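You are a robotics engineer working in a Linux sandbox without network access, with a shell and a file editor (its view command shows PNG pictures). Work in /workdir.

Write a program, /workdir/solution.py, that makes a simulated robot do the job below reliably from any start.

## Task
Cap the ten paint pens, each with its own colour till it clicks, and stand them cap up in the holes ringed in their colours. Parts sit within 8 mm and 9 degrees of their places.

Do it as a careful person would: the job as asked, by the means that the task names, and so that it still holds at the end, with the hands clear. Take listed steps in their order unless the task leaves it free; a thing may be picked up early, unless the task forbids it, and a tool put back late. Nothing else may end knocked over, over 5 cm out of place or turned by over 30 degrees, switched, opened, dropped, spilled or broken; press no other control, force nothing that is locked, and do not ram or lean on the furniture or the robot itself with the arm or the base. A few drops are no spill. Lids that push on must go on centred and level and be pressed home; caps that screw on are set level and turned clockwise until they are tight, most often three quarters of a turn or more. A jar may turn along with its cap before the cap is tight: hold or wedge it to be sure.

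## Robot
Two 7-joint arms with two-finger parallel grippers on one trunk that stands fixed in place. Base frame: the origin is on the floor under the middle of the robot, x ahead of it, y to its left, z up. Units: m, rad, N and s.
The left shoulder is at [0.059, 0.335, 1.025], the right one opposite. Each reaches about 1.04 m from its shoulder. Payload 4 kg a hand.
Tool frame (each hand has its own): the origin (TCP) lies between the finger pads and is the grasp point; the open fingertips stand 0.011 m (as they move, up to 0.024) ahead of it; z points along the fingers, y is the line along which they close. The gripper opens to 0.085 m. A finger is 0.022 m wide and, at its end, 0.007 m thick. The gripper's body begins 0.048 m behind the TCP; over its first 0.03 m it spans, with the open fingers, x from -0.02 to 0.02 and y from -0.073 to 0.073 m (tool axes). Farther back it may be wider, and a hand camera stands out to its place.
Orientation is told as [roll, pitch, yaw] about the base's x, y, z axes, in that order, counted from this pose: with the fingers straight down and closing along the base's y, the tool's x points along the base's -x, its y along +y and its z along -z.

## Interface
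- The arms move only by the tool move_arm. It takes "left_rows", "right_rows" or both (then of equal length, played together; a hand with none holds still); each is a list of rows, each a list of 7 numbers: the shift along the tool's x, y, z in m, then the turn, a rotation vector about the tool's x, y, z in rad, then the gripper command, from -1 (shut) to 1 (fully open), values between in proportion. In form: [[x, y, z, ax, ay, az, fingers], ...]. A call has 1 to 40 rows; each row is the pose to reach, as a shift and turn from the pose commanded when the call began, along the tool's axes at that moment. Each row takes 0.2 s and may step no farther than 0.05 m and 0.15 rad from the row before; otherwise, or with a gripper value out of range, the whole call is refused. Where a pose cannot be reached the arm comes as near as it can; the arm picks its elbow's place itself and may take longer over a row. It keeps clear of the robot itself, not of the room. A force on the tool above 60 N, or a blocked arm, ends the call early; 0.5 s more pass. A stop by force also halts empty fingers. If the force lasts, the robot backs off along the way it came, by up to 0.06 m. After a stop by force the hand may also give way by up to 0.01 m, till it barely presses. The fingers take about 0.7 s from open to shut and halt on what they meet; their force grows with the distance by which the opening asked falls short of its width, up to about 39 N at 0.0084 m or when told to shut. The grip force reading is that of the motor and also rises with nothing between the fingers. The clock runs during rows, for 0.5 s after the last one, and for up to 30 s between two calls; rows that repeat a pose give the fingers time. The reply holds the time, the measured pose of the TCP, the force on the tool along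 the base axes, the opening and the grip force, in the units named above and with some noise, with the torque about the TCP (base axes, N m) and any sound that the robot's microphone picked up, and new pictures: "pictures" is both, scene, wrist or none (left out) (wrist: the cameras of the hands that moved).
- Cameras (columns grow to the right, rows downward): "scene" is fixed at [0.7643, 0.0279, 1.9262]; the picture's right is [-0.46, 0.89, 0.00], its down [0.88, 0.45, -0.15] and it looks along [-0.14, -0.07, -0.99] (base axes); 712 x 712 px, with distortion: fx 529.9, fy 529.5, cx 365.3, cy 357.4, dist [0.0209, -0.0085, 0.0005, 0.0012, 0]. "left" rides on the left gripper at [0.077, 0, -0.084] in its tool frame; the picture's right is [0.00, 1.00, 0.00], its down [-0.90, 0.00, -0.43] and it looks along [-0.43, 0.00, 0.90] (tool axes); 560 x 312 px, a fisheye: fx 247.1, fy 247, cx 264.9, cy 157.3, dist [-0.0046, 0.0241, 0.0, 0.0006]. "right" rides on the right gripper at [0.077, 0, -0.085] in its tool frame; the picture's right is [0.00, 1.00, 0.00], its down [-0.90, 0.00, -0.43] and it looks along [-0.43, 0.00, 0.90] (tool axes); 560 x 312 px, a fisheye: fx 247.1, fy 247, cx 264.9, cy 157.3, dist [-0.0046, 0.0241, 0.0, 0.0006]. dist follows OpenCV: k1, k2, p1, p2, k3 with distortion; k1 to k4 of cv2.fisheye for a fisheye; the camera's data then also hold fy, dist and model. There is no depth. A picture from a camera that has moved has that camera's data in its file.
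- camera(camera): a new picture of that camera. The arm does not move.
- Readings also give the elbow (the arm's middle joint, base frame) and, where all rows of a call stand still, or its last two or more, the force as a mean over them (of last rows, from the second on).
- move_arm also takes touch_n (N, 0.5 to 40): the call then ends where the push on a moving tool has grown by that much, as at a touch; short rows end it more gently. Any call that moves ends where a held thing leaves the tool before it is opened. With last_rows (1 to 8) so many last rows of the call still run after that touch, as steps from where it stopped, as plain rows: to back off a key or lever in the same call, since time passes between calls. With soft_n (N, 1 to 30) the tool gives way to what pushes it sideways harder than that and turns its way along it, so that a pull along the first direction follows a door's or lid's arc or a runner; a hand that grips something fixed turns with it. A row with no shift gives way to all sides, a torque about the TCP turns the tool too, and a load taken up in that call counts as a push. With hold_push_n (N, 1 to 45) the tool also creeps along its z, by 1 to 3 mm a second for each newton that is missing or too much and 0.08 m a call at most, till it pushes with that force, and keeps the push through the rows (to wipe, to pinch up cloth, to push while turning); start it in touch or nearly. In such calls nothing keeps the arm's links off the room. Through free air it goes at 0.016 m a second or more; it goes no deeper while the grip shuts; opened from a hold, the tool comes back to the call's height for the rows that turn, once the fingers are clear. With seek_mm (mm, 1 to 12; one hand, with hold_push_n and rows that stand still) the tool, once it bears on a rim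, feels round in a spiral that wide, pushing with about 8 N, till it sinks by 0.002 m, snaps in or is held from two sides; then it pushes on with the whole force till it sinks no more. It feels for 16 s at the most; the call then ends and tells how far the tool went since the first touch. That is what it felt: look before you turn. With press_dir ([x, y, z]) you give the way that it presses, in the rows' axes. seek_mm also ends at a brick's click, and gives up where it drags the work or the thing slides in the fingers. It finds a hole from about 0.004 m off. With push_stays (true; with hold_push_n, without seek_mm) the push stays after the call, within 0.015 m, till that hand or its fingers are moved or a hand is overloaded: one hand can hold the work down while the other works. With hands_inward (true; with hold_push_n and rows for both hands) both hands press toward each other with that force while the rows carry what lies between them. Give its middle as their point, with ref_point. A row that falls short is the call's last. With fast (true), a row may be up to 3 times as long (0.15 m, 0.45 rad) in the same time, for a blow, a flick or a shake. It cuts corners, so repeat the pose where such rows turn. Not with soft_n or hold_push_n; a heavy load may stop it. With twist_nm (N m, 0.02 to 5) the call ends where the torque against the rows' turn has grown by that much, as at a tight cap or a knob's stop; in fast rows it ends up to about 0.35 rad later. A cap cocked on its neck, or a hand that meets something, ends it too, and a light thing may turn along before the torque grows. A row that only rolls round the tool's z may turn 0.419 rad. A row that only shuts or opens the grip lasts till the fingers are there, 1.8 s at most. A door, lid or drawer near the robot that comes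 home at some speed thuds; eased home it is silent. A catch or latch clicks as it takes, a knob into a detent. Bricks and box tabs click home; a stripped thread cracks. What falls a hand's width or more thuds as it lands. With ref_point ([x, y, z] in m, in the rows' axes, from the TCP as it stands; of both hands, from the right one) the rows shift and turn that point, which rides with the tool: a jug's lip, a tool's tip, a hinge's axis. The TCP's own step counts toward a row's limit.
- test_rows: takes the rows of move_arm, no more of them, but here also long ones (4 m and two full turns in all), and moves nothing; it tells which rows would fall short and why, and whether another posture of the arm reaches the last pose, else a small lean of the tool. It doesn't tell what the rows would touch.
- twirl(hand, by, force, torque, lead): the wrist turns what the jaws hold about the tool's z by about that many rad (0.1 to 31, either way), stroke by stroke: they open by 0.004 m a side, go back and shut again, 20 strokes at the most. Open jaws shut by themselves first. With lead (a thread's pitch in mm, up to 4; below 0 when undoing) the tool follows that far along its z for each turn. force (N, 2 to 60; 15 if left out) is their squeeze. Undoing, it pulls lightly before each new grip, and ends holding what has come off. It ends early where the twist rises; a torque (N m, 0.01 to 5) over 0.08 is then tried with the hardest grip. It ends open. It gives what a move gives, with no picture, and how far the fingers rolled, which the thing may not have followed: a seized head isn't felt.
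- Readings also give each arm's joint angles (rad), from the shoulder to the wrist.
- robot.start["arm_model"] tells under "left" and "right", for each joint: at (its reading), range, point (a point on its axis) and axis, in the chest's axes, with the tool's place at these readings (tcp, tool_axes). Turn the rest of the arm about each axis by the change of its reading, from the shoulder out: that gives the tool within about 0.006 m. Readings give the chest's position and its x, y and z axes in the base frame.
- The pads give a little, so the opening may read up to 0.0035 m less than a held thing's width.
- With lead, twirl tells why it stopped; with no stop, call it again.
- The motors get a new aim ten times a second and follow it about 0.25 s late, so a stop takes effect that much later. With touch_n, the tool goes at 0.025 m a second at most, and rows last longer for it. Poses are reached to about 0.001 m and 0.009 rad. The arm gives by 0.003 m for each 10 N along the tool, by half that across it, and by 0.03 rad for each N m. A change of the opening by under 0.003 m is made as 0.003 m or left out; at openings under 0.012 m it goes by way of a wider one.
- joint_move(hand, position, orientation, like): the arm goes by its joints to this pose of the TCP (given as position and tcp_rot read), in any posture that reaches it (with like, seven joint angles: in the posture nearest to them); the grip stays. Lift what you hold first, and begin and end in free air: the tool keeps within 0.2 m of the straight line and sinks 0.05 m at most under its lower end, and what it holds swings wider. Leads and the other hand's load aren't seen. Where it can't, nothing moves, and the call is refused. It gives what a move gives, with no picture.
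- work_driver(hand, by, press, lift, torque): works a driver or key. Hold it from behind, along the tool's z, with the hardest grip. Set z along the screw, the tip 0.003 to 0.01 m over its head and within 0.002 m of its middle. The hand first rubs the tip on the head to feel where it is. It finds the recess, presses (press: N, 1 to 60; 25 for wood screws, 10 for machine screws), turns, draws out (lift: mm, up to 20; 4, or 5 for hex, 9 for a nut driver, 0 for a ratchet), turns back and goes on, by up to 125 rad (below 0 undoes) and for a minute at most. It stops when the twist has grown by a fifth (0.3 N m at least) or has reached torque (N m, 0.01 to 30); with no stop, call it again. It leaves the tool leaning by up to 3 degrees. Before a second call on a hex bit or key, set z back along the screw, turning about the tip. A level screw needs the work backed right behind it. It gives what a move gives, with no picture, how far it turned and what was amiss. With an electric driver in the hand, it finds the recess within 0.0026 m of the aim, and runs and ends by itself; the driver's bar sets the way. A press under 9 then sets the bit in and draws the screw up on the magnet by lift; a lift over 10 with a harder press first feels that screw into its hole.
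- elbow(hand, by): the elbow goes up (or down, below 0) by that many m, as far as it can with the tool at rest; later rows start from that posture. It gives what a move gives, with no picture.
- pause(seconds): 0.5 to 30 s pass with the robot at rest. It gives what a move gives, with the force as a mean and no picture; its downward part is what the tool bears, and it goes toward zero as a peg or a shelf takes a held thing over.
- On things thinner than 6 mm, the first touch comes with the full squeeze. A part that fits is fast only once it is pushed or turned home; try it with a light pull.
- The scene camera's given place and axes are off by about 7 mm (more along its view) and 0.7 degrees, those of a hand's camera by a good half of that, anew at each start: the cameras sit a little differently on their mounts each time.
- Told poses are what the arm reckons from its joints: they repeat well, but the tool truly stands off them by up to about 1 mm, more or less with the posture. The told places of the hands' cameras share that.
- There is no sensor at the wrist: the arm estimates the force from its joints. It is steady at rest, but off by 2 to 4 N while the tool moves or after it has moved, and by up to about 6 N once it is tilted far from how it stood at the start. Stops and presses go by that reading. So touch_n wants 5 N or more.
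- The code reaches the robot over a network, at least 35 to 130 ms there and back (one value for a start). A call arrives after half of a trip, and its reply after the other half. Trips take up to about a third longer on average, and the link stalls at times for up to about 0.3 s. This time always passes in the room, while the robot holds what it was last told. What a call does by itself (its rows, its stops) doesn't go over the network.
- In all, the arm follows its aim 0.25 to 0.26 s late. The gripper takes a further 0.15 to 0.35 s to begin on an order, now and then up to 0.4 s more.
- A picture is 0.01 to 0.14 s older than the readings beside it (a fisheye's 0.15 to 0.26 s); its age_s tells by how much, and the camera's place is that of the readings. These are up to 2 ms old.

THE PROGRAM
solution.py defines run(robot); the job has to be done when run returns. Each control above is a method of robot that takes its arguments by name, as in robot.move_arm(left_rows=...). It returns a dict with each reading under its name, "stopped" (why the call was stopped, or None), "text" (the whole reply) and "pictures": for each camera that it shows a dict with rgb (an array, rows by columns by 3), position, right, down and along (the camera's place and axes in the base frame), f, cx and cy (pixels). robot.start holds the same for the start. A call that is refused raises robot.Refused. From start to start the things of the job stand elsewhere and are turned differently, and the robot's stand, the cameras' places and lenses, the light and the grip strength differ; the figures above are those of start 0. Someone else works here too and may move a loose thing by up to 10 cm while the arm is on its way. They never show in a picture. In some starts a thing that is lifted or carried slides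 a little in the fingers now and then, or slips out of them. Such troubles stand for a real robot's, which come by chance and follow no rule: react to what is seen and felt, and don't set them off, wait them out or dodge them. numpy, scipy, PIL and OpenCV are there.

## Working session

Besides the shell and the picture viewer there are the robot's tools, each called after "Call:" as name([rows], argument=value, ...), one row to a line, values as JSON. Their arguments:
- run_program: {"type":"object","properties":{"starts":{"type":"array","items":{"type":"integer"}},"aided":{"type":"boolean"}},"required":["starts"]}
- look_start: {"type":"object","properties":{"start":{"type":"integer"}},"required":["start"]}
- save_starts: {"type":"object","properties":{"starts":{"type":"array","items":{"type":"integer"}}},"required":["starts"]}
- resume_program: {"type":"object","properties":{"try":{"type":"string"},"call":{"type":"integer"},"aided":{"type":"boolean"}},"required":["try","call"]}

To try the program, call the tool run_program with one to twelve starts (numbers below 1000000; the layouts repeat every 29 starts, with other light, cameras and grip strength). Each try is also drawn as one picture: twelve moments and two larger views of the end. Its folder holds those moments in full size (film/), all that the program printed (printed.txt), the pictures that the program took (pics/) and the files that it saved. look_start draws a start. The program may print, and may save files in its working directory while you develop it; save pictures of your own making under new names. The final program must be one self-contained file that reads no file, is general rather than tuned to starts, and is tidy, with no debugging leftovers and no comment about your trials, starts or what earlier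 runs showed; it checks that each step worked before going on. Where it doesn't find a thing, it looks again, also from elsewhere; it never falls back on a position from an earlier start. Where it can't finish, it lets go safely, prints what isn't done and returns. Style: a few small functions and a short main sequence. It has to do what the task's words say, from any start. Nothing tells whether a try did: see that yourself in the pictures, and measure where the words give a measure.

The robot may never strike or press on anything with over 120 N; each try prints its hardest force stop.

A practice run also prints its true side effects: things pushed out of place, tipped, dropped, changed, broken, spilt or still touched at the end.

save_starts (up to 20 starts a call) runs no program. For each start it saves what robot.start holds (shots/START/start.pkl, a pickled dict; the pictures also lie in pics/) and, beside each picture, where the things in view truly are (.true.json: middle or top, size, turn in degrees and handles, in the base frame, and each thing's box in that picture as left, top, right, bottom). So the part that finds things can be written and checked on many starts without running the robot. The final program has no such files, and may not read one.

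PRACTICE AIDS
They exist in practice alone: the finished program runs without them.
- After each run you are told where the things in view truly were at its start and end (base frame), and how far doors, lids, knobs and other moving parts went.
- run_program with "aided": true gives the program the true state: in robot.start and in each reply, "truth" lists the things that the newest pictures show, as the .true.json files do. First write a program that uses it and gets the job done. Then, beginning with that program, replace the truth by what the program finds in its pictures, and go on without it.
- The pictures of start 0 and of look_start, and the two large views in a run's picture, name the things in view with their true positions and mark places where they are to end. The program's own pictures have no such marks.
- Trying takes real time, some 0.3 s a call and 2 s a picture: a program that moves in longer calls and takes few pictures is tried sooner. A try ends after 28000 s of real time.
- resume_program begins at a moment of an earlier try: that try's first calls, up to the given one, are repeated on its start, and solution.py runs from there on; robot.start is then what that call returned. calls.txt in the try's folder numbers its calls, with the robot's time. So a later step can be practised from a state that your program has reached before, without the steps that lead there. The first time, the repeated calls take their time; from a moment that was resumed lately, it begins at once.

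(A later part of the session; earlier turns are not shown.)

```bash
cd /workdir && cat src/e_plan.py
```

```text
# ---------------------------------------------------------------- planning

HOVER, APART, TIP = 0.07, 0.075, fingertip(0.016)


def hold_at(station, deep, lean):
    """A rod's pose in the tool frame: gripped at station along it, the fingertips deep past its axis.

    At lean 0 its x axis points to the camera's side, at 90 into the hand.
    """
    return shift(z=TIP - deep) @ turn('y', lean) @ shift(x=-station)


def holds_across(*stations):
    return [hold_at(station, 0.009, lean) for station in stations for lean in (0, 180)]


def lean_of(hold):
    return np.degrees(np.arctan2(-hold[2, 0], hold[0, 0]))


def centred(hold):
    """The nearest pose that shut fingers allow."""
    return shift(x=hold[0, 3], z=hold[2, 3]) @ (turn('y', lean_of(hold)) if abs(hold[1, 0]) < 0.7 else turn('z', 90))


def cheapest(plans):
    return min(plans, key=lambda plan: plan[0])


def tightness(gap):
    return over(-gap, -0.004, 0.0025) + over(-gap, 0, 0.001)


def plan_grip(hand, pose, radius, hold, spread, flip, balls, floor):
    """Varies a hold (station, deep, lean, roll) on a rod at pose for the most room round the fingers.

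    Returns the cost, the tool pose and the opening.
    """
    boxes = hand_boxes(2 * radius + 0.0035, radius)
    tips = np.vstack(box_corners(boxes[:4]))

    def tools(changes):
        station, deep, lean, roll = (hold + changes).T
        return pose @ turn('x', roll) @ inv(hold_at(station, deep, lean)) @ turn('z', flip)

    def cost(changes):
        poses, aside, deeper = tools(changes), np.abs(changes[:, 0]), changes[:, 1]
        return (tightness(clearance(poses, boxes, balls)) + tightness(apply(poses, tips)[..., 2].min(1) - floor + 0.002)
                + over(-deeper, 0, 0.004) + over(-hold[1] - deeper, 0.002, 0.001) + over(deeper, 0, 0.003)
                + over(aside, 0, 0.014) + over(aside, 1.8 * spread[0], 0.002)
                + over(np.arccos(-poses[:, 2, 2].clip(-1, 1)), 0, 0.8)
                + hand.strain(poses @ shift(z=-HOVER)) + over(hand.posture(poses)[0], 0.715, 0.003)
                + 0.1 * norm(steps(inv(hand.pose) @ poses)[:, 3:], axis=1))

    best = maximise(lambda changes: -cost(changes), np.array(spread), 9, 140)[None]
    spare = clearance(tools(best), boxes, balls)[0] - 0.003
    return cost(best)[0], tools(best)[0], 2 * radius + 0.0035 + np.clip(spare, 0, 0.006)


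def plan_pick(hand, thing, table, station):
    """The best grip on an upright or lying rod; a cap with no room at its sides is taken by its two ends."""
    middle, (x, y, z) = thing.pose[:3, 3], thing.pose[:3, 0]
    balls = table.balls(but=[thing])
    distance = norm(balls[:, :3] - middle, axis=1)
    balls = balls[(distance < 0.075) | ((distance < 0.25) & (balls[:, 2] + balls[:, 3] > TABLE_Z + 0.035))]
    room = balls, table.floor(middle)
    if abs(z) > 0.7:
        return cheapest(plan_grip(hand, place(middle) @ turn('y', -90), CAP_R, (0.008, 0.008, 90, roll), (0.003, 0.002, 15, 35), 0, *room)
                        for roll in (0, 90, 180, 270))
    pose = place(middle) @ turn('z', np.degrees(np.arctan2(y, x))) @ turn('y', -np.degrees(np.arcsin(z)))
    hold = station, 0.006 if thing.kind == 'cap' else 0.009, 0, 180
    best = cheapest(plan_grip(hand, pose, CAP_R, hold, (0.01, 0.003, 15, 12), flip, *room) for flip in (0, 180))
    if thing.kind == 'cap' and best[0] > 1:
        cost, *endwise = cheapest(plan_grip(hand, pose @ turn('z', 90), CAP_HALF + 0.001, (0, 0.008, 0, 180), (0.004, 0.003, 15, 0), flip, *room)
                                  for flip in (0, 180))
        best = cheapest([best, (cost + 0.3, *endwise)])
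    return best


def beside(holder_pose, pose):
    """A place for the second hand from which it can come straight in to pose."""
    return place(APART * (holder_pose[:3, 2] - pose[:3, 2])) @ pose


def hidden(points):
    """How far points in a hand's tool frame lie behind its fingers or outside its camera's picture."""
    x, y, z = np.moveaxis(points - CAMERA, -1, 0)
    up, side = x / z.clip(0.01), np.abs(y) / z.clip(0.01)
    return (over(-up, 0.55 + 0.3 * side.clip(max=0.7), 0.2) + over(up, 0.12, 0.1) + over(side, 1.3, 0.2)).mean(-1)


def plan_show(holder, second, grip):
    """Where the second hand waits beside its grip so that each camera sees the other's load, all in the pen's frame."""
    first = inv(holder.hold)
    along, ahead, away = np.array(list(itertools.product(np.linspace(-0.12, 0.06, 10), (0, 0.035, 0.07), (0, 0.025, 0.05)))).T
    poses = place(away[:, None] * first[:3, 2]) @ beside(first, grip) @ shift(x=along, z=ahead)
    cost = (hidden(apply(inv(poses), np.linspace((-0.05, 0, 0), (0.07, 0, 0), 5))) + np.abs(along) + 3 * ahead + 5 * away
            + over(-clearance(poses, second.boxes(), holder.balls(first, loaded=True)), -0.035, 0.01))
    if second.load:
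        cost += 2 * hidden(apply(inv(first) @ poses @ second.hold, rod((-CAP_HALF, 0), (CAP_HALF, 0))))
    return cost.min(), poses[cost.argmin()]


def plan_meeting(holder, second, holds, centre):
    """Places holder's pen in the air for the second hand to have it in one of holds.

    Returns the pen's pose, and in its frame the second hand's waiting pose, its roll about the pen and the hold.
    """
    options = list(itertools.product(range(0, 360, 30), holds))
    grips = np.array([turn('x', roll) @ inv(hold) for roll, hold in options])
    first = inv(holder.hold)
    gaps = clearance(grips, second.boxes(), holder.balls(first))
    between = np.degrees(np.arccos((grips[:, :3, 1] @ first[:3, 1]).clip(-1, 1)))
    awkward = tightness(gaps - 0.003) + ((between - 90) / 40) ** 2
    heading, rise, spin = np.array(list(itertools.product(range(0, 360, 20), range(-45, 61, 15), range(0, 360, 20)))).T
    pens = place(centre) @ turn('z', heading) @ turn('y', -rise) @ turn('x', spin) @ shift(x=-0.02)

    def cost(hand, poses):
        lowest = apply(poses, np.vstack(box_corners(hand_boxes(0.03)[4:])))[..., 2].min(-1)
        return (hand.strain(poses) + over(poses[:, 2, 2], -0.6, 0.4) + over(hand.side * poses[:, 1, 2], -0.4, 0.3)
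                + over(-lowest, -0.96, 0.02) + bool(hand.load) * over(centre[0] - poses[:, 0, 3], 0.04, 0.05))

    own = cost(holder, pens @ first) + (rise / 90) ** 2
    pens, own = pens[np.argsort(own)[:250]], np.sort(own)[:250]
    plans = []
    for k in np.argsort(awkward)[:24]:
        unseen, show = plan_show(holder, second, grips[k])
        waiting = np.maximum(cost(second, pens @ show), cost(second, pens @ beside(first, grips[k])))
        total = own + awkward[k] + unseen + waiting + cost(second, pens @ grips[k])
        plans.append((total.min(), pens[total.argmin()], show, *options[k]))
    plan_meeting.last=min(plan[0] for plan in plans)
    return cheapest(plans)[1:]


def plan_standing(hand, hold, table, colour):
    """The cost and tool pose of the easiest way to stand a pen that is held so."""
    yaw, short = np.array(list(itertools.product(range(0, 360, 10), (0, 0.007, 0.014)))).T
    poses = table.seat(colour) @ turn('x', yaw) @ shift(x=short) @ inv(hold)
    balls = np.vstack([table.stand.balls()] + [table.pens[other].balls() for other in table.stood])
    cost = (hand.strain(poses) + hand.strain(shift(z=0.145 - short) @ poses) + 60 * short
            + tightness(clearance(poses, hand_boxes(0.026), balls) - 0.002)
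            + over(np.arccos(-poses[:, 2, 2].clip(-1, 1)), 0, 0.9) + over(poses[:, 2, 2], -0.5, 0.05))
    return cost.min(), poses[cost.argmin()]


def plan_watch(watcher, hole, worker, pose):
    """A pose from which to see a pen go into its hole, clear of the hand at pose that brings it."""
    heading, tilt = np.array(list(itertools.product(range(20, 130, 10), (45, 55)))).T
    poses = aim(hole + (0, 0, 0.04), 0.21, -watcher.side * heading, tilt)
    gaps = clearance(poses, hand_boxes(0.03), np.vstack([worker.balls(shift(z=z) @ pose) for z in (0, 0.07, 0.145)]))
    sideways = np.abs(unit(poses[:, :2, 2]) @ pose[:2, 1])
    return poses[np.argmin(watcher.strain(poses) + over(-gaps, -0.07, 0.02) + over(-sideways, -1, 0.5))]


def inward(hand, pose, table):
    """The pose, moved away from the table's edge if the hand would carry its load near it."""
    return shift(x=max(table.edge + 0.15 - (pose @ hand.hold)[0, 3], 0)) @ pose if hand.load else pose


def plan_lift(hand, goal, table):
    """A route to goal that is just high enough to pass over what stands on the table."""
    standing = np.array([table.pens[colour].pose[:2, 3] for colour in table.stood]).reshape(-1, 2)
    for height in (0, 0.88, 0.94, 1.0, SAFE_Z):
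        start, end = hand.raised(hand.pose, height), hand.raised(goal, height)
        route = [start, inward(hand, start, table) if norm(start[:2, 3] - end[:2, 3]) > 0.1 else start, end]
        points = apply(np.vstack([start[None], *hand.legs(route)[1:]]), hand.balls(loaded=True)[:, :3]).reshape(-1, 3)
        near = (norm(points[:, None, :2] - standing, axis=2) < 0.06).any(1)
        if (points[:, 2] > TABLE_Z + np.where(near, 0.175, 0.055)).all():
            break
    return [*route, goal]


def plan_routes(goals, table):
    """Routes for both hands that keep them off the table's things and off each other, the best first."""
    plans = [{hand: plan_lift(hand, goal, table) for hand, goal in goals.items()}]
    for apart in (0.06, 0.12, 0.2):
        plans.append({})
        for hand, goal in goals.items():
            start, end = (hand.raised(pose, SAFE_Z) for pose in (hand.pose, goal))
            plans[-1][hand] = [start, *(shift(y=apart * hand.side) @ pose for pose in (start, end)), end, goal]
    costs = [2 * k + crowding(routes) for k, routes in enumerate(plans)]
    return [plans[k] for k in np.argsort(costs) if costs[k] < min(costs) + 7]


def plan_laying(hand, table):
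    """The tool pose that sets the hand's load down on a free patch of cloth."""
    low, high = table.strip(-0.08)
    x, y = np.array(list(itertools.product(np.linspace(low[0], high[0], 8), np.linspace(low[1], high[1], 50)))).T
    lean, spots = lean_of(hand.hold), np.c_[x, y, np.full(len(x), TABLE_Z)]
    poses = aim(spots, 0, -20 * hand.side) @ turn('y', np.round(lean / 90) * 90 - lean) @ place(-hand.hold[:3, 3])
    lowest = apply(poses @ hand.hold, np.vstack([points for _, points in hand.load.parts()]))[..., 2].min(1)
    poses = shift(z=TABLE_Z + 0.001 - lowest) @ poses
    balls = table.balls(but=[hand.load])
    room = (norm(spots[:, None, :2] - balls[:, :2], axis=2) - np.where(balls[:, 2] > TABLE_Z + 0.06, 0.06, 0)).min(1, initial=1)
    cost = (over(-room, -0.05 if hand.load.kind == 'cap' else -0.09, 0.005) + hand.strain(poses @ shift(z=-HOVER))
            + over(table.edge - x, -0.15, 0.05) + 5 * norm(spots - hand.pose[:3, 3], axis=1) + [100 * (table.floor(spot) > TABLE_Z) for spot in spots])
    return poses[cost.argmin()]
```

```bash
cd /workdir && cat src/f_job.py src/g_run.py; cat dbg.py probe4.py mk.sh ctx.sh lg.sh
```

```text
# ---------------------------------------------------------------- the job

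def clicked(reply):
    return 'snap' in str(reply.get('heard'))


class Job:
    def __init__(self, robot):
        self.rig, self.headings = Rig(robot), itertools.cycle((0, -25, 15))
        self.tolerance = np.inf  # the highest cost at which a grip is tried
        self.table = Table(front_edge([View(robot.start['pictures'][hand.name], hand) for hand in self.rig.hands]))

    def loads(self):
        return [hand.load for hand in self.rig.hands if hand.load]

    def travel(self, goals):
        """Takes the hands to their goals; a hand with no goal waits at its side of the table."""
        waits = {hand: aim((self.table.edge + 0.17, 0.42 * hand.side, 0.9 if hand.load else 1.0), 0, tilt=15) for hand in self.rig.hands}
        goals = waits | goals
        self.rig.lift_elbows()
        for unwind in (any(hand.joints[5] < 0 for hand in goals), True):
            if unwind:
                self.rig.move(plan_routes({hand: aim((0.58, 0.38 * hand.side, 1.12), 0) for hand in goals}, self.table)[0], settle=1)
                self.rig.unwind()
            for routes in plan_routes(goals, self.table):
                if not (short := self.rig.falling_short(routes)):
                    return self.rig.go(routes)
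        for hand in short:
            hand.shunned.append(goals[hand])
        raise Setback(f'the {short[0].name} hand cannot reach its goal')

    def table_views(self, *hands):
        pieces = [piece for load in self.loads() for piece in load.pieces()]
        return [view.without(pieces, 3) for view in self.rig.look(*hands)]

    def survey(self):
        """Pictures of the whole work area, each time from other places."""
        views, heading = [], next(self.headings)
        for x, y in ((0.02, 0.38), (0.12, 0.18), (0.23, 0.36)):
            poses = {hand: aim((self.table.edge + x, y * hand.side, TABLE_Z), 0.25, heading * hand.side, 20) for hand in self.rig.hands}
            self.travel({hand: hand.raised(pose, SAFE_Z if hand.load else 0) for hand, pose in poses.items()})
            views += self.table_views(*self.rig.hands)
        return views

    def prepare(self):
        """Calibrates both cameras on the stand's rings and finds everything."""
        stand = self.table.stand
        for _ in range(4):
            overview = self.survey()
            stand.pose = slide(stand, self.table.guesses(stand, overview, *self.table.strip())[0], overview, 0.004)[0]
            views = []
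            for distance, tilt, twist in ((0.13, 38, -85), (0.19, 42, 0), (0.13, 38, 85)):
                self.travel({hand: aim(stand.pose[:3, 3], distance, -70 * hand.side, tilt, twist * hand.side) for hand in self.rig.hands})
                views += self.rig.look(*self.rig.hands)
            if solve_mounts(self.rig.hands, views + overview, stand):
                self.table.find_all(overview)
                return
        raise Setback('the stand was not seen well enough to calibrate the cameras')

    def locate(self, thing):
        """Looks again, from other places and farther round, while the thing is lost."""
        for margin in (0.05, 0.1, 0.15):
            if thing.pose is None:
                self.table.find_all(self.survey(), self.loads(), margin)
        if thing.pose is None:
            raise Hindrance(f'{thing} is not to be seen')

    def sight_grip(self, hand, thing, station):
        """Hovers over a thing till a fresh picture confirms the planned grip."""
        hand.opening, seen = 0.036, False
        for _ in range(4):
            cost, grip, opening = plan_pick(hand, thing, self.table, station)
            hover = grip @ shift(z=-HOVER)
            if cost > self.tolerance:
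                raise Hindrance(f'there is no room to grip {thing}')
            if seen and offset(hand.pose, hover, 0.045, 0.5) < 1:
                return grip, opening
            self.travel({hand: hover})
            self.table.refresh(thing, self.table_views(hand), self.loads())
            seen = True
        raise Setback(f'no steady view of {thing}')

    def grasp(self, hand, thing, station):
        """Shuts the fingers on a thing and lifts it."""
        self.locate(thing)
        self.locate(self.table.stand)
        grip, opening = self.sight_grip(hand, thing, station)
        hand.opening = opening
        self.rig.go({hand: [grip @ shift(z=-0.05), grip @ shift(z=-0.022)]})
        self.rig.move({hand: [grip]}, touch_n=8)
        if norm(hand.pose[:3, 3] - grip[:3, 3]) < 0.007:
            self.rig.fingers(hand, 0)
            if 0.011 < hand.width < 0.019 < opening < 0.04 or 0.035 < hand.width < 0.042 < opening:
                hand.take(thing, thing.pose)
                return self.rig.move({hand: [shift(z=0.02) @ hand.pose, shift(z=0.02) @ hand.pose @ shift(z=-0.06)]}, settle=1)
            self.rig.fingers(hand, opening + 0.003)
        self.rig.move({hand: [hand.pose @ shift(z=-HOVER)]})
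        raise self.table.lose(thing, 'was missed')

    def pick(self, hand, thing, station=0.0):
        """Picks a thing up; what is caught by its ends or by the fingertips only is laid in the open and taken anew."""
        for _ in range(3):
            self.grasp(hand, thing, station)
            if -0.0012 < hand.width - 2 * (CAP_R if thing.kind == 'cap' else PEN_R) < 0.004:
                return
            self.put_down(hand)
        raise Setback(f'found no firm grip on {thing}')

    def release(self, hand, opening, retreat):
        hand.load = None
        self.rig.fingers(hand, opening)
        self.rig.move({hand: [hand.pose @ shift(z=-retreat)]}, settle=1)

    def put_down(self, hand):
        """Lays the load on a free patch of cloth; a pen that is held by its end changes hands first."""
        load = hand.load
        if load.kind == 'capped pen' and abs(hand.hold[2, 0]) > 0.7 and attempt(self.hand_over, hand, holds_across(-0.012, -0.03)):
            hand = self.rig.other(hand)
        if hand.load:
            pose = plan_laying(hand, self.table)
            self.travel({hand: shift(z=0.08) @ pose})
            self.rig.go({hand: [shift(z=0.03) @ pose]})
            self.rig.move({hand: [shift(z=-0.002) @ pose]}, touch_n=7)
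            load.pose = self.table.settled(load)
            self.release(hand, hand.width + 0.012, HOVER)

    def check_holds(self, views):
        """Measures how each load sits in its fingers; it may have slid or swivelled there."""
        for hand in self.rig.hands:
            if hand.load:
                pose, match = fit_held(hand, views)
                hand.load.match = match
                if match < 0.22:
                    raise Setback(f'{hand.load} does not show in the {hand.name} hand')
                hand.take(hand.load, pose)

    def meet(self, holder, second, holds):
        """Brings the hands together and measures their loads; returns second's roll about the pen and its hold."""
        pen, show, roll, hold = plan_meeting(holder, second, holds, (np.clip(self.table.edge + 0.18, 0.64, 0.73), 0, 1.02))
        self.travel({holder: pen @ inv(holder.hold), second: pen @ show})
        self.check_holds(self.rig.look(holder, second))
        return roll, hold

    def line_up(self, holder, second, pose):
        """Brings the second hand from beside the meeting place to pose."""
        self.rig.go({second: [beside(holder.pose, pose), pose]})

    def hand_over(self, giver, holds):
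        pen, taker = giver.load, self.rig.other(giver)
        taker.opening = 0.044
        roll, hold = self.meet(giver, taker, holds)
        grip = pen.pose @ turn('x', roll) @ inv(hold)
        self.line_up(giver, taker, grip @ shift(z=-0.04))
        self.rig.move({taker: [grip]}, settle=1)
        self.rig.fingers(taker, 0)
        if not 0.012 < taker.width < 0.021:
            self.release(taker, 0.044, HOVER)
            raise Setback(f'the {taker.name} hand missed {pen}')
        taker.take(pen, pen.pose)
        self.release(giver, 0.032, HOVER)

    def push_home(self, hand, home, pen):
        """Feels the cap onto the pen and pushes, harder each time, till it clicks. Returns None, or how far short it stays."""
        inward, last = -pen.pose[:3, 0], home
        for push in (0.028, 0.040, 0.052):
            touch = self.rig.move({hand: [place(0.016 * inward) @ last]}, touch_n=9)
            short, last = (home[:3, 3] - hand.pose[:3, 3]) @ inward, hand.pose
            depths = [*np.arange(0.006, push, 0.006), push, push, push / 2, 0.002]
            if clicked(touch):
                return None
            if not touch['stopped'] or short > 0.012:
                break
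            if clicked(self.rig.move({hand: [place(depth * inward) @ last for depth in depths]})):
                return None
        return short

    def press_cap(self, pen_hand, cap_hand):
        pen, cap = pen_hand.load, cap_hand.load
        roll, _ = self.meet(pen_hand, cap_hand, [cap_hand.hold @ shift(x=-CAP_SEAT)])
        home, outward = pen.pose @ turn('x', roll) @ shift(x=CAP_SEAT) @ inv(cap_hand.hold), pen.pose[:3, 0]
        self.line_up(pen_hand, cap_hand, place(0.045 * outward) @ home)
        short = self.push_home(cap_hand, home, pen)
        if short is not None:
            self.rig.move({cap_hand: [place(0.06 * outward) @ home]})
            if short > 0.028:  # the nib met the closed end
                cap_hand.take(cap, cap.pose @ turn('y', 180))
            raise Setback(f'{cap} did not click; it stopped {short * 1000:.0f} mm short')
        pen.kind = 'capped pen'
        del self.table.caps[pen.colour]
        self.release(cap_hand, 0.032, HOVER)

    def stand_pen(self, hand):
        pen, watcher, table = hand.load, self.rig.other(hand), self.table
        self.locate(table.stand)
        for _ in range(3):
            grip = plan_standing(hand, hand.hold, table, pen.colour)[1]
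            seat = table.seat(pen.colour)
            self.travel({hand: shift(z=seat[2, 3] + 0.145 - (grip @ hand.hold)[2, 3]) @ grip,
                         watcher: plan_watch(watcher, seat[:3, 3] - (0, 0, PEN_HALF - HOLE_DEPTH), hand, grip)})
            self.check_holds(views := self.rig.look(watcher, hand))
            table.recheck(table.stand, [view.without(pen.pieces(), 2) for view in views])
            if norm(table.seat(pen.colour)[:2, 3] - pen.pose[:2, 3]) < 0.02:
                break
        grip = plan_standing(hand, hand.hold, table, pen.colour)[1]
        short = (grip @ hand.hold)[2, 3] - table.seat(pen.colour)[2, 3]
        above = shift(z=HOLE_DEPTH + 0.012 - short) @ grip
        self.rig.go({hand: [shift(z=0.145 - short) @ grip, above]})
        self.rig.move({hand: [shift(z=-0.006) @ grip]}, touch_n=7)
        if pen.pose[2, 3] - table.seat(pen.colour)[2, 3] > HOLE_DEPTH - 0.012:
            self.rig.move({hand: [shift(z=0.13) @ hand.pose]})
            raise Setback(f'{pen} missed its hole')
        self.release(hand, 0.026, 0.06)
        table.stood.append(pen.colour)
        pen.pose = table.seat(pen.colour)
        pen.match = fit(pen.parts()[-1:], pen.pose, self.rig.look(watcher, hand), (0.002, 0.002, 0.002, 0, 0.03, 0.03))[1]
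        if pen.match < 0.2:
            self.rig.move({hand: [shift(z=0.06) @ hand.pose]})
            table.stood.remove(pen.colour)
            raise table.lose(pen, 'does not stand in its hole')

    def easiest(self, thing, station=0.0):
        """The cost of picking a thing up with the better hand, and that hand."""
        return cheapest((plan_pick(hand, thing, self.table, station)[0], hand) for hand in self.rig.hands)

    def fetch_pen(self, hand, pen):
        other = self.rig.other(hand)
        if self.rig.holder(pen) is None:
            self.locate(pen)
            if plan_pick(hand, pen, self.table, -0.012)[0] < plan_pick(other, pen, self.table, -0.033)[0] + 2:
                self.pick(hand, pen, -0.012)
            else:
                if other.load:
                    self.put_down(other)
                self.pick(other, pen, -0.033)
        if other.load is pen:
            self.hand_over(other, holds_across(0.004, -0.045))

    def check_mouth(self, hand):
        """Sees whether the end of the held cap that faces the camera is the dark mouth or the closed end."""
        cap, view = hand.load, self.rig.look(hand)[0]
        pose, _ = fit(cap.parts(), cap.pose, [view], (0.002, 0.0005, 0.002, 0, 0.03, 0.005))
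        end = np.sign((inv(pose) @ view.pose[:, 3])[0]) * CAP_HALF
        inside, rim = np.log(view.sample(view.rgb, apply(pose, rod((end, 0.004), (end, 0.007))).reshape(2, -1, 3)).sum(-1) + 10)
        cap.dark = np.percentile(rim - inside, 35), 0
        if abs(hand.hold[2, 0]) < 0.7 and (np.percentile(rim - inside, 35) > 0.09) == (end > 0):
            hand.take(cap, cap.pose @ turn('y', 180))

    def cap_pen(self, pen, cap):
        self.locate(cap)
        cap_hand = self.rig.holder(cap) or self.easiest(cap)[1]
        pen_hand = self.rig.other(cap_hand)
        self.fetch_pen(pen_hand, pen)
        if cap_hand.load is None:
            self.pick(cap_hand, cap)
            self.check_mouth(cap_hand)
        self.press_cap(pen_hand, cap_hand)

    def regrip(self, pen):
        """Passes a capped pen between the hands till one has it by the cap in a way that can stand it."""
        tops = [hold_at(0.057, 0.009, 90 - tilt) for tilt in (0, 15, 25, 35, 45, 55)]
        for _ in range(3):
            holder = self.rig.holder(pen)
            if plan_standing(holder, holder.hold, self.table, pen.colour)[0] < 8:
                return holder
            costs = {hand: [plan_standing(hand, hold, self.table, pen.colour)[0] for hold in tops] for hand in self.rig.hands}
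            taker = self.rig.other(holder)
            if min(costs[taker]) < max(5, min(costs[holder])):
                self.hand_over(holder, [tops[np.argmin(costs[taker])]])
            else:
                self.hand_over(holder, holds_across(0.018, 0.004, -0.045))
        raise Setback(f'found no grip to stand {pen}')

    def finish_pen(self, colour):
        """Takes one pen from whatever state it is in to its hole."""
        pen = self.table.pens[colour]
        for hand in self.rig.hands:
            if hand.load and hand.load.colour != colour:
                self.put_down(hand)
            elif hand.load:
                hand.shunned.append(hand.pose)
        if pen.kind == 'pen':
            self.cap_pen(pen, self.table.caps[colour])
        elif self.rig.holder(pen) is None:
            self.locate(pen)
            self.pick(self.easiest(pen, -0.012)[1], pen, -0.012)
        self.stand_pen(self.regrip(pen))
        for hand in self.rig.hands:
            hand.shunned.clear()

    def difficulty(self, colour):
        """Low where the cap is easy to take, or where standing pens would later be in the way."""
        things = [thing for thing in (self.table.pens[colour], self.table.caps.get(colour)) if thing]
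        if any(thing.pose is None for thing in [*things, self.table.stand]):
            return np.inf
        holes = apply(self.table.stand.pose, np.array(list(HOLES.values())))
        room = min(norm(holes[:, :2] - thing.pose[:2, 3], axis=1).min() for thing in things)
        return self.easiest(things[-1])[0] + 40 * min(room, 0.15)

    def let_go(self):
        """Lays down whatever is held and parks the hands."""
        for hand in self.rig.hands:
            if hand.load:
                self.put_down(hand)
        self.travel({})


def attempt(step, *arguments, tries=1):
    """Tries a step till it works; tells whether it did."""
    for _ in range(tries):
        try:
            step(*arguments)
            return True
        except Setback as setback:
            print('Setback:', setback)
            if isinstance(setback, Hindrance):
                break
    return False


def run(robot):
    job, rounds = Job(robot), dict.fromkeys(PAINTS, 0)
    if attempt(job.prepare, tries=2):
        while todo := [colour for colour in PAINTS if colour not in job.table.stood and rounds[colour] < 4]:
            colour = min(todo, key=lambda colour: (rounds[colour], job.difficulty(colour)))
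            rounds[colour] += 1
            job.tolerance = 12 * rounds[colour] ** 2
            if not attempt(job.finish_pen, colour, tries=4):
                attempt(job.let_go, tries=3)
    attempt(job.let_go, tries=3)
    undone = [colour for colour in PAINTS if colour not in job.table.stood]
    print('Not done: ' + ', '.join(undone) if undone else 'All ten pens are capped and stand in their holes.')

# ======== practice instrumentation
import pickle, time, traceback, functools
np.set_printoptions(suppress=True, precision=1, linewidth=200)
_LOG = open('log.txt', 'w'); _T0 = time.time(); _S = dict(t=0, calls=0, pics=0, truth={}, job=None); _PICS = []
def say(*a): print('%5.0f %6.1f c%d p%d' % (time.time() - _T0, _S['t'], _S['calls'], _S['pics']), *a, file=_LOG, flush=True)
def P(p): return None if p is None else np.r_[p[:3, 3] * 1e3, np.degrees(np.arctan2(p[1, 0], p[0, 0])), np.degrees(np.arcsin(p[2, 0].clip(-1,1)))]
def H(h): return np.r_[h[0, 3] * 1e3, h[2, 3] * 1e3, np.degrees(np.arctan2(-h[2, 0], h[0, 0]))]
def TR(thing):
    n = 'pen stand' if thing.kind == 'stand' else thing.colour + (' pen cap' if thing.kind == 'cap' else ' paint pen'); t = _S['truth'].get(n)
    if not t or thing.pose is None: return None
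    return thing.pose[:3, 3] * 1e3 - np.array(t['centre']) * 1e3 - ([0, 0, 21] if thing.kind == 'stand' else 0)
def TH(h):
    t = _S['fresh'].get(h.load.colour + (' pen cap' if h.load.kind == 'cap' else ' paint pen'))
    if not t: return None
    q = inv(h.pose) @ np.r_[t['centre'], 1]; a = np.radians(t['yaw'] + 90); e = np.radians(t['tilt'])
    return np.r_[q[[0, 2]] * 1e3, q[1] * 1e3], t['tilt'], round(np.degrees(np.arccos(h.load.pose[2, 0])))
class Spy:
    def __init__(s, robot): s.robot = robot; s.start = robot.start; s.Refused = robot.Refused
    def move_arm(s, **k):
        r = s.robot.move_arm(**k); _S['fresh'] = {}; _S['t'] = r['time']; _S['calls'] += 1
        hs = [h for h in ('left', 'right') if h + '_rows' in k]
        say('   mv', len(k[hs[0] + '_rows']), {a: b for a, b in k.items() if 'rows' not in a} or '', r['stopped'] or '', r.get('heard') or '',
            *['%s%s p%s w%.1f F%s q%s' % (h[0], '*' * (h in hs), np.array(r[h + '_position']) * 1e3, r[h + '_grip_width'] * 1e3, np.array(r[h + '_contact_force']), np.array(r[h + '_joint angles'])[2:]) for h in ('left', 'right') if h in hs or 'touch_n' in k])
        return r
    def test_rows(s, **k):
        r = s.robot.test_rows(**k); _S['calls'] += 1
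        if 'short' in r['text']: say('  SHORT', r['text'][:230].replace('\n', ' | '))
        return r
    def _other(s, name, **k):
        r = getattr(s.robot, name)(**k); _S['calls'] += 1; _S['t'] = r['time']; _S['fresh'] = {}
        say('   mv', name.upper(), k['hand'], r['stopped'] or '', np.array(r[k['hand'] + '_joint angles'])); return r
    def elbow(s, **k): return s._other('elbow', **k)
    def joint_move(s, **k): return s._other('joint_move', **k)
    def camera(s, camera):
        r = s.robot.camera(camera=camera); _S['calls'] += 1; _S['pics'] += 1; j = _S['job']
        _S['truth'].update({t['name']: t for t in r.get('truth', [])})
        _S['fresh'].update({t['name']: t for t in r.get('truth', [])})
        p = dict(r['pictures'][camera]); p['rgb'] = cv2.imencode('.png', p['rgb'])[1]
        _PICS.append(dict(cam=camera, pic=p, truth=r.get('truth'), tag=_S.get('tag'), stood=list(j.table.stood),
            hands=[dict(pose=h.pose, width=h.width, mount=h.mount, gain=h.gain, hold=h.hold, load=h.load and (h.load.kind, h.load.colour)) for h in j.rig.hands],
            things=[(t.kind, t.colour, t.pose) for t in j.table.things()]))
        return r
def _wrap(cls, name, after=None, before=None):
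    f = getattr(cls, name)
    def g(s, *a, **k):
        old = _S.get('tag')
        if cls is Job: _S['tag'] = name if name not in ('check_holds',) else old
        b = before(s, *a, **k) if before else None
        try: r = f(s, *a, **k)
        except Setback as e:
            if not hasattr(e, 'said'): say('SETBACK', e); e.said = 1
            raise
        finally: _S['tag'] = old
        if after: after(s, r, b, *a, **k)
        return r
    setattr(cls, name, g)
_init = Job.__init__
def _jinit(s, robot): _init(s, Spy(robot)); _S['job'] = s
Job.__init__ = _jinit
_wrap(Table, 'find', lambda s, r, b, t, *a: say('  find', t.colour, t.kind, P(t.pose), 'match %.2f' % t.match, 'err', TR(t)))
_wrap(Table, 'recheck', lambda s, r, b, t, *a: say('  recheck', t.colour, t.kind, P(t.pose), 'match %.2f' % t.match, 'err', TR(t), 'moved %.1f' % (1e3 * norm(b[:3, 3] - t.pose[:3, 3]))), lambda s, t, v: t.pose)
_wrap(Table, 'lose', None, lambda s, t, r: say('  lose', t.colour, t.kind, P(t.pose), 'match %.2f' % t.match, 'err', TR(t)))
_wrap(Job, 'prepare', lambda s, *a: say('mounts', solve_mounts.last[0].x * 1e3, 'rms %.2f' % solve_mounts.last[0].fun[:-18].std(), [len(x[1]) for x in solve_mounts.last[1]]))
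_wrap(Job, 'sight_grip', lambda s, r, b, h, t, st: say('  grip', h.name, t.colour, t.kind, 'cost %.1f' % _S['cost'], H(centred(inv(r[0]) @ t.pose)), 'tilt %.0f' % np.degrees(np.arccos(-r[0][2, 2])), 'open %.1f' % (r[1] * 1e3)))
_wrap(Job, 'check_holds', lambda s, r, b, v: [say('  hold', h.name, h.load.kind, b[h], '->', H(h.hold), 'match %.2f' % h.load.match, 'true', TH(h)) for h in s.rig.hands if h.load], lambda s, v: {h: H(h.hold) for h in s.rig.hands if h.load})
_wrap(Job, 'meet', lambda s, r, *a: say('  meet cost %.1f roll' % plan_meeting.last, r[0], H(r[1]), 'pen', P(a[1].load.pose)))
_wrap(Job, 'check_mouth', lambda s, r, b, h: say('  mouth dark %.2f %.2f' % h.load.dark, H(h.hold)))
_wrap(Rig, 'unwind', None, lambda s: say('UNWIND'))
_wrap(Job, 'push_home', lambda s, r, b, h, home, pen: say('  pushed', r, 'end %.1f' % (1e3 * (home[:3, 3] - h.pose[:3, 3]) @ -pen.pose[:3, 0])))
for _n in ('survey', 'put_down', 'grasp', 'hand_over', 'press_cap', 'stand_pen', 'finish_pen'):
    _wrap(Job, _n, None, functools.partial(lambda n, s, *a: say(n.upper(), *[getattr(x, 'name', None) or getattr(x, 'kind', None) or (x if isinstance(x, str) else '') for x in a]), _n))
_pp = plan_pick
def plan_pick(*a):
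    r = _pp(*a); _S['cost'] = r[0]; return r
_mv = Rig.move
def _move(s, goals, *a, **k):
    if len(goals) > 1:
        c = crowding(goals); n = len(next(iter(goals.values())))
        if c > 1 or n > 4: say('  ROUTE', n, 'crowding %.1f' % c)
    return _mv(s, goals, *a, **k)
Rig.move = _move
_wrap(Job, 'stand_pen', lambda s, r, b, h: say('  stood match %.2f' % s.table.pens[s.table.stood[-1]].match, TR(s.table.pens[s.table.stood[-1]])))
_STATES = {}
_wrap(Job, 'finish_pen', None, lambda s, c: _STATES.__setitem__(_S['calls'], pickle.dumps((c, s.table.edge, s.table.stood, [(t.kind, t.colour, t.pose) for t in [s.table.stand, *s.table.trays, *s.table.pens.values(), *s.table.caps.values()]], [{**h.__dict__, 'load': h.load and (h.load.kind, h.load.colour)} for h in s.rig.hands]))))
_run = run
def run(robot):
    try: (globals().get('probe') or _run)(robot)
    except Exception: say(traceback.format_exc()); print(traceback.format_exc()[-300:])
    finally: say('END'); pickle.dump(_PICS, open('pics.pkl', 'wb')); pickle.dump(_STATES, open('states.pkl', 'wb'))

_R = np.random.default_rng()
_move_arm = Spy.move_arm
def _inject(s, **k):
    j = _S['job']
    for h in j.rig.hands:
        key = h.name + '_rows'
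        if h.load and key in k and 9 <= len(k[key]) <= 34 and 'touch_n' not in k and _S.get('tag') != 'push_home' and _S.setdefault('n', 0) < 3:
            rows = np.array(k[key])
            if norm(rows[-1, :3]) > 0.12 and _R.random() < (0.12 if h.load.kind == 'cap' else 0.03):
                i = _R.integers(0, len(rows) - 5); rows[i:i + 4, 6] = (h.width + 0.016) / 0.0425 - 1; k[key] = rows.tolist(); _S['n'] += 1
                say('INJECT', h.load.colour, h.load.kind, 'near', (h.pose @ place(rows[i + 2, :3]))[:3, 3] * 1e3, 'edge', j.table.edge * 1e3)
                for q in k: k[q] = k[q] + k[q][-1:] * 4
                break
    return _move_arm(s, **k)
Spy.move_arm = _inject
cd /workdir; cat src/*.py > sol.py; cat sol.py dbg.py $1 > solution.py; python3 -c "import solution"
# usage: ctx.sh run pattern before [max]
grep -m${4:-9} -B$3 "SETBACK.*$2" /workdir/runs/$1/log.txt | sed 's/q\[[^]]*\]//g; s/stopped in row.*tool got/TOUCH/; s/array//; s/  */ /g' | cut -c1-190
# usage: lg.sh run  -> condensed log after prepare
sed -n '/mounts/,$p' /workdir/runs/$1/log.txt | grep -v "   mv" | sed 's/array//; s/  */ /g' | cut -c1-170
```

```bash
cd /workdir && ls runs | grep 016; for r in 47 42 30 51; do echo == $r; grep -E "SETBACK|INJECT|FINISH_PEN|UNWIND|END" runs/016_start$r/log.txt | cut -c1-150 | head -70; done
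```

```text
016_start30
016_start34
016_start35
016_start36
016_start39
016_start40
016_start42
016_start44
016_start47
016_start51
016_start52
016_start57
== 47
  720   36.0 c27 p12 FINISH_PEN green
  794   66.0 c44 p15 INJECT green cap near [ 635.  -161.9 1002.7] edge 490.00000000000017
  804   70.5 c45 p15 SETBACK the green cap slipped from the right hand
  804   70.5 c45 p15 FINISH_PEN green
 1030  142.2 c70 p25 SETBACK the right hand did not get to its goal (stopped in row 7 (right hand): the arm was blocked (hand on the other arm); the c
 1030  142.2 c70 p25 FINISH_PEN green
 1053  151.2 c75 p27 SETBACK the right hand did not get to its goal (out of reach)
 1053  151.2 c75 p27 FINISH_PEN green
 1066  156.6 c77 p27 SETBACK the left hand did not get to its goal (out of reach)
 1132  185.1 c91 p27 FINISH_PEN orange
 1365  275.3 c136 p38 FINISH_PEN black
 1516  353.1 c179 p49 FINISH_PEN pink
 1592  398.1 c205 p54 SETBACK the pink cap did not click; it stopped -23 mm short
 1592  398.1 c205 p54 FINISH_PEN pink
 1637  422.2 c217 p56 SETBACK the pink cap did not click; it stopped -19 mm short
 1637  422.2 c217 p56 FINISH_PEN pink
 1738  479.0 c249 p64 FINISH_PEN teal
 1894  547.0 c293 p75 FINISH_PEN red
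 1944  570.3 c309 p78 INJECT red cap near [ 680.6 -272.9  951.9] edge 490.00000000000017
 1953  575.9 c310 p78 SETBACK the red cap slipped from the right hand
 1953  575.9 c310 p78 FINISH_PEN red
 2064  628.7 c331 p85 SETBACK the red cap was missed
 2064  628.7 c331 p85 FINISH_PEN red
 2171  677.1 c351 p92 SETBACK the red cap was missed
 2171  677.1 c351 p92 FINISH_PEN red
 2282  723.4 c371 p99 SETBACK the red cap was missed
 2305  737.0 c379 p99 FINISH_PEN brown
 2396  779.9 c407 p106 SETBACK no steady view of the brown cap
 2396  779.9 c407 p106 FINISH_PEN brown
 2442  799.6 c419 p110 SETBACK no steady view of the brown cap
 2442  799.6 c419 p110 FINISH_PEN brown
 2635  887.8 c474 p123 FINISH_PEN blue
 2738  939.4 c508 p130 INJECT blue capped pen near [ 637.2  -54.1 1050. ] edge 490.00000000000017
 2746  944.1 c509 p130 SETBACK the blue capped pen slipped from the left hand
 2746  944.1 c509 p130 FINISH_PEN blue
 2947 1025.4 c548 p143 FINISH_PEN yellow
 3114 1105.0 c594 p154 FINISH_PEN purple
 3280 1191.1 c650 p166 FINISH_PEN red
 3439 1289.8 c707 p178 FINISH_PEN green
 3549 1342.8 c741 p189 SETBACK the green cap did not click; it stopped 31 mm short
 3549 1342.8 c741 p189 FINISH_PEN green
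 3571 1352.0 c746 p191 SETBACK the right hand did not get to its goal (out of reach)
 3571 1352.0 c746 p191 FINISH_PEN green
 3582 1356.8 c749 p191 SETBACK the left hand did not get to its goal (out of reach)
 3582 1356.8 c749 p191 FINISH_PEN green
 3602 1364.3 c754 p193 SETBACK the right hand did not get to its goal (out of reach)
 3622 1371.4 c756 p193 UNWIND
 3682 1399.0 c772 p193 FINISH_PEN green
 3747 1429.7 c792 p198 SETBACK the right hand did not get to its goal (out of reach)
 3747 1429.7 c792 p198 FINISH_PEN green
 3760 1435.7 c794 p198 SETBACK the left hand did not get to its goal (out of reach)
 3760 1435.7 c794 p198 FINISH_PEN green
 3791 1448.4 c800 p200 SETBACK the right hand did not get to its goal (stopped in row 7 (right hand): the arm was blocked (hand on the other arm); the
 3791 1448.4 c800 p200 FINISH_PEN green
 3814 1458.4 c805 p202 SETBACK the right hand did not get to its goal (out of reach)
 3830 1463.6 c807 p202 SETBACK the left hand did not get to its goal (out of reach)
 3868 1484.3 c821 p202 FINISH_PEN green
 3947 1521.2 c841 p207 SETBACK the right hand did not get to its goal (out of reach)
 3947 1521.2 c841 p207 FINISH_PEN green
 3965 1528.4 c845 p207 SETBACK the left hand did not get to its goal (out of reach)
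 3965 1528.4 c845 p207 FINISH_PEN green
 3984 1534.7 c850 p209 SETBACK the right hand did not get to its goal (out of reach)
 3984 1534.7 c850 p209 FINISH_PEN green
 3994 1539.6 c853 p209 SETBACK the left hand did not get to its goal (out of reach)
 4025 1565.4 c869 p209 END
== 42
  756   39.0 c27 p12 FINISH_PEN green
 1002  124.0 c72 p23 FINISH_PEN black
 1132  183.9 c102 p27 INJECT black cap near [590.1  44.5 977. ] edge 439.0000000000001
 1150  191.6 c103 p27 SETBACK the black cap slipped from the left hand
 1150  191.6 c103 p27 FINISH_PEN black
 1504  325.1 c160 p45 FINISH_PEN teal
 1641  398.0 c205 p56 FINISH_PEN pink
 1767  471.4 c249 p67 FINISH_PEN orange
 1904  540.8 c292 p78 FINISH_PEN brown
 2081  615.8 c336 p89 FINISH_PEN purple
 2226  691.5 c380 p100 FINISH_PEN blue
 2399  768.0 c423 p111 FINISH_PEN yellow
 2538  832.2 c462 p117 INJECT yellow cap near [ 552.8  -11.8 1000. ] edge 439.0000000000001
 2552  839.1 c463 p117 SETBACK the yellow cap slipped from the left hand
 2552  839.1 c463 p117 FINISH_PEN yellow
 2657  886.4 c490 p126 SETBACK the yellow cap was missed
 2657  886.4 c490 p126 FINISH_PEN yellow
 2782  939.8 c519 p136 SETBACK the yellow cap did not click; it stopped 27 mm short
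 2782  939.8 c519 p136 FINISH_PEN yellow
 2826  957.0 c527 p138 SETBACK the yellow cap did not click; it stopped 30 mm short
 2874  984.8 c542 p138 FINISH_PEN red
 2984 1033.5 c573 p142 INJECT red cap near [ 605.2 -353.7  885.8] edge 439.0000000000001
 2998 1040.5 c574 p142 SETBACK the red cap slipped from the right hand
 2998 1040.5 c574 p142 FINISH_PEN red
 3238 1144.1 c635 p159 FINISH_PEN yellow
 3303 1183.5 c657 p164 SETBACK the right hand did not get to its goal (out of reach)
 3303 1183.5 c657 p164 FINISH_PEN yellow
 3313 1188.0 c659 p164 SETBACK the left hand did not get to its goal (out of reach)
 3313 1188.0 c659 p164 FINISH_PEN yellow
 3330 1194.9 c664 p166 SETBACK the right hand did not get to its goal (out of reach)
 3330 1194.9 c664 p166 FINISH_PEN yellow
 3341 1200.1 c667 p166 SETBACK the left hand did not get to its goal (out of reach)
 3387 1226.1 c681 p166 FINISH_PEN yellow
 3439 1261.7 c702 p171 SETBACK the right hand did not get to its goal (out of reach)
 3439 1261.7 c702 p171 FINISH_PEN yellow
 3447 1267.4 c703 p171 UNWIND
 3465 1278.7 c710 p173 SETBACK the right hand did not get to its goal (out of reach)
 3465 1278.7 c710 p173 FINISH_PEN yellow
 3473 1284.1 c712 p173 SETBACK the left hand did not get to its goal (out of reach)
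 3473 1284.1 c712 p173 FINISH_PEN yellow
 3492 1294.3 c717 p175 SETBACK the right hand did not get to its goal (out of reach)
 3519 1303.8 c720 p175 SETBACK the left hand did not get to its goal (out of reach)
 3560 1325.3 c734 p175 FINISH_PEN yellow
 3666 1374.9 c763 p182 SETBACK the right hand did not get to its goal (stopped in row 7 (right hand): the arm was blocked (hand on the other arm); the
 3666 1374.9 c763 p182 FINISH_PEN yellow
 3697 1386.4 c768 p184 SETBACK the right hand did not get to its goal (stopped in row 7 (right hand): the arm was blocked (hand on the other arm); the
 3697 1386.4 c768 p184 FINISH_PEN yellow
 3729 1397.9 c773 p186 SETBACK the right hand did not get to its goal (out of reach)
 3729 1397.9 c773 p186 FINISH_PEN yellow
 3738 1402.3 c775 p186 SETBACK the left hand did not get to its goal (out of reach)
 3759 1408.5 c779 p186 UNWIND
 3766 1411.0 c782 p186 SETBACK the left hand cannot reach its goal
 3816 1438.6 c798 p186 END
== 30
  713   39.4 c30 p12 FINISH_PEN green
 1015  156.1 c88 p24 FINISH_PEN black
 1203  228.7 c131 p35 FINISH_PEN pink
 1262  254.4 c147 p38 INJECT pink cap near [ 596.5  113.3 1056.2] edge 442.0000000000001
 1280  262.5 c148 p38 SETBACK the pink cap slipped from the left hand
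 1280  262.5 c148 p38 FINISH_PEN pink
 1325  274.9 c157 p42 INJECT pink pen near [ 594.5 -396.1 1050. ] edge 442.0000000000001
 1339  282.2 c158 p42 SETBACK the pink pen slipped from the right hand
 1339  282.2 c158 p42 FINISH_PEN pink
 1583  398.8 c214 p59 FINISH_PEN red
 1711  475.5 c258 p70 FINISH_PEN orange
 1916  567.5 c314 p82 FINISH_PEN brown
 2076  650.8 c366 p95 FINISH_PEN yellow
 2242  726.0 c409 p106 FINISH_PEN blue
 2407  798.5 c453 p117 FINISH_PEN purple
 2481  835.3 c474 p122 SETBACK no steady view of the purple cap
 2481  835.3 c474 p122 FINISH_PEN purple
 2524  854.4 c486 p126 SETBACK no steady view of the purple cap
 2524  854.4 c486 p126 FINISH_PEN purple
 2564  874.0 c498 p130 SETBACK no steady view of the purple cap
 2564  874.0 c498 p130 FINISH_PEN purple
 2599  892.9 c510 p134 SETBACK no steady view of the purple cap
 2617  905.6 c518 p134 FINISH_PEN teal
 2768  980.3 c566 p142 INJECT teal capped pen near [ 653.9  -12.2 1050. ] edge 442.0000000000001
 2777  985.2 c567 p142 SETBACK the teal capped pen slipped from the left hand
 2777  985.2 c567 p142 FINISH_PEN teal
 2862 1022.6 c586 p149 SETBACK the teal capped pen slipped from the right hand
 2862 1022.6 c586 p149 FINISH_PEN teal
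 3021 1088.1 c621 p160 SETBACK the teal capped pen missed its hole
 3021 1088.1 c621 p160 FINISH_PEN teal
 3050 1101.2 c632 p164 FINISH_PEN purple
 3111 1135.2 c652 p169 SETBACK no steady view of the purple cap
 3111 1135.2 c652 p169 FINISH_PEN purple
 3148 1153.7 c664 p173 SETBACK no steady view of the purple cap
 3148 1153.7 c664 p173 FINISH_PEN purple
 3180 1172.1 c676 p177 SETBACK no steady view of the purple cap
 3180 1172.1 c676 p177 FINISH_PEN purple
 3214 1191.8 c688 p181 SETBACK no steady view of the purple cap
 3232 1204.0 c696 p181 FINISH_PEN purple
 3281 1232.2 c715 p186 SETBACK no steady view of the purple cap
 3281 1232.2 c715 p186 FINISH_PEN purple
 3316 1251.2 c727 p190 SETBACK no steady view of the purple cap
 3316 1251.2 c727 p190 FINISH_PEN purple
 3350 1269.7 c739 p194 SETBACK no steady view of the purple cap
 3350 1269.7 c739 p194 FINISH_PEN purple
 3384 1289.4 c751 p198 SETBACK no steady view of the purple cap
 3396 1302.0 c759 p198 FINISH_PEN purple
 3441 1338.4 c779 p203 SETBACK no steady view of the purple cap
 3441 1338.4 c779 p203 FINISH_PEN purple
 3485 1357.1 c791 p207 SETBACK no steady view of the purple cap
 3485 1357.1 c791 p207 FINISH_PEN purple
 3525 1377.4 c803 p211 SETBACK no steady view of the purple cap
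 3525 1377.4 c803 p211 FINISH_PEN purple
 3568 1397.3 c815 p215 SETBACK no steady view of the purple cap
 3590 1411.9 c825 p215 END
== 51
  201   32.8 c26 p12 FINISH_PEN teal
  967  149.6 c70 p23 FINISH_PEN blue
 1033  176.9 c86 p26 INJECT blue cap near [674.2 275.7 944. ] edge 487.00000000000017
 1043  182.3 c87 p26 SETBACK the blue cap slipped from the left hand
 1043  182.3 c87 p26 FINISH_PEN blue
 1376  289.9 c135 p42 FINISH_PEN black
 1484  333.1 c158 p47 SETBACK the black cap did not click; it stopped 31 mm short
 1484  333.1 c158 p47 FINISH_PEN black
 1606  388.5 c186 p55 FINISH_PEN green
 1615  395.6 c187 p55 UNWIND
 1701  451.9 c218 p59 INJECT green cap near [ 635.3 -104.6  988.6] edge 487.00000000000017
 1711  459.7 c219 p59 SETBACK the green cap slipped from the right hand
 1711  459.7 c219 p59 FINISH_PEN green
 1953  569.5 c268 p75 FINISH_PEN red
 2184  669.3 c325 p87 FINISH_PEN brown
 2405  763.6 c382 p99 FINISH_PEN orange
 2606  842.5 c426 p110 FINISH_PEN yellow
 2696  888.8 c455 p117 SETBACK no steady view of the yellow cap
 2696  888.8 c455 p117 FINISH_PEN yellow
 2734  907.8 c467 p121 SETBACK no steady view of the yellow cap
 2734  907.8 c467 p121 FINISH_PEN yellow
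 2776  927.7 c479 p125 SETBACK no steady view of the yellow cap
 2776  927.7 c479 p125 FINISH_PEN yellow
 2983 1013.9 c534 p138 FINISH_PEN purple
 3154 1087.6 c577 p149 FINISH_PEN pink
 3327 1169.9 c626 p161 END
```

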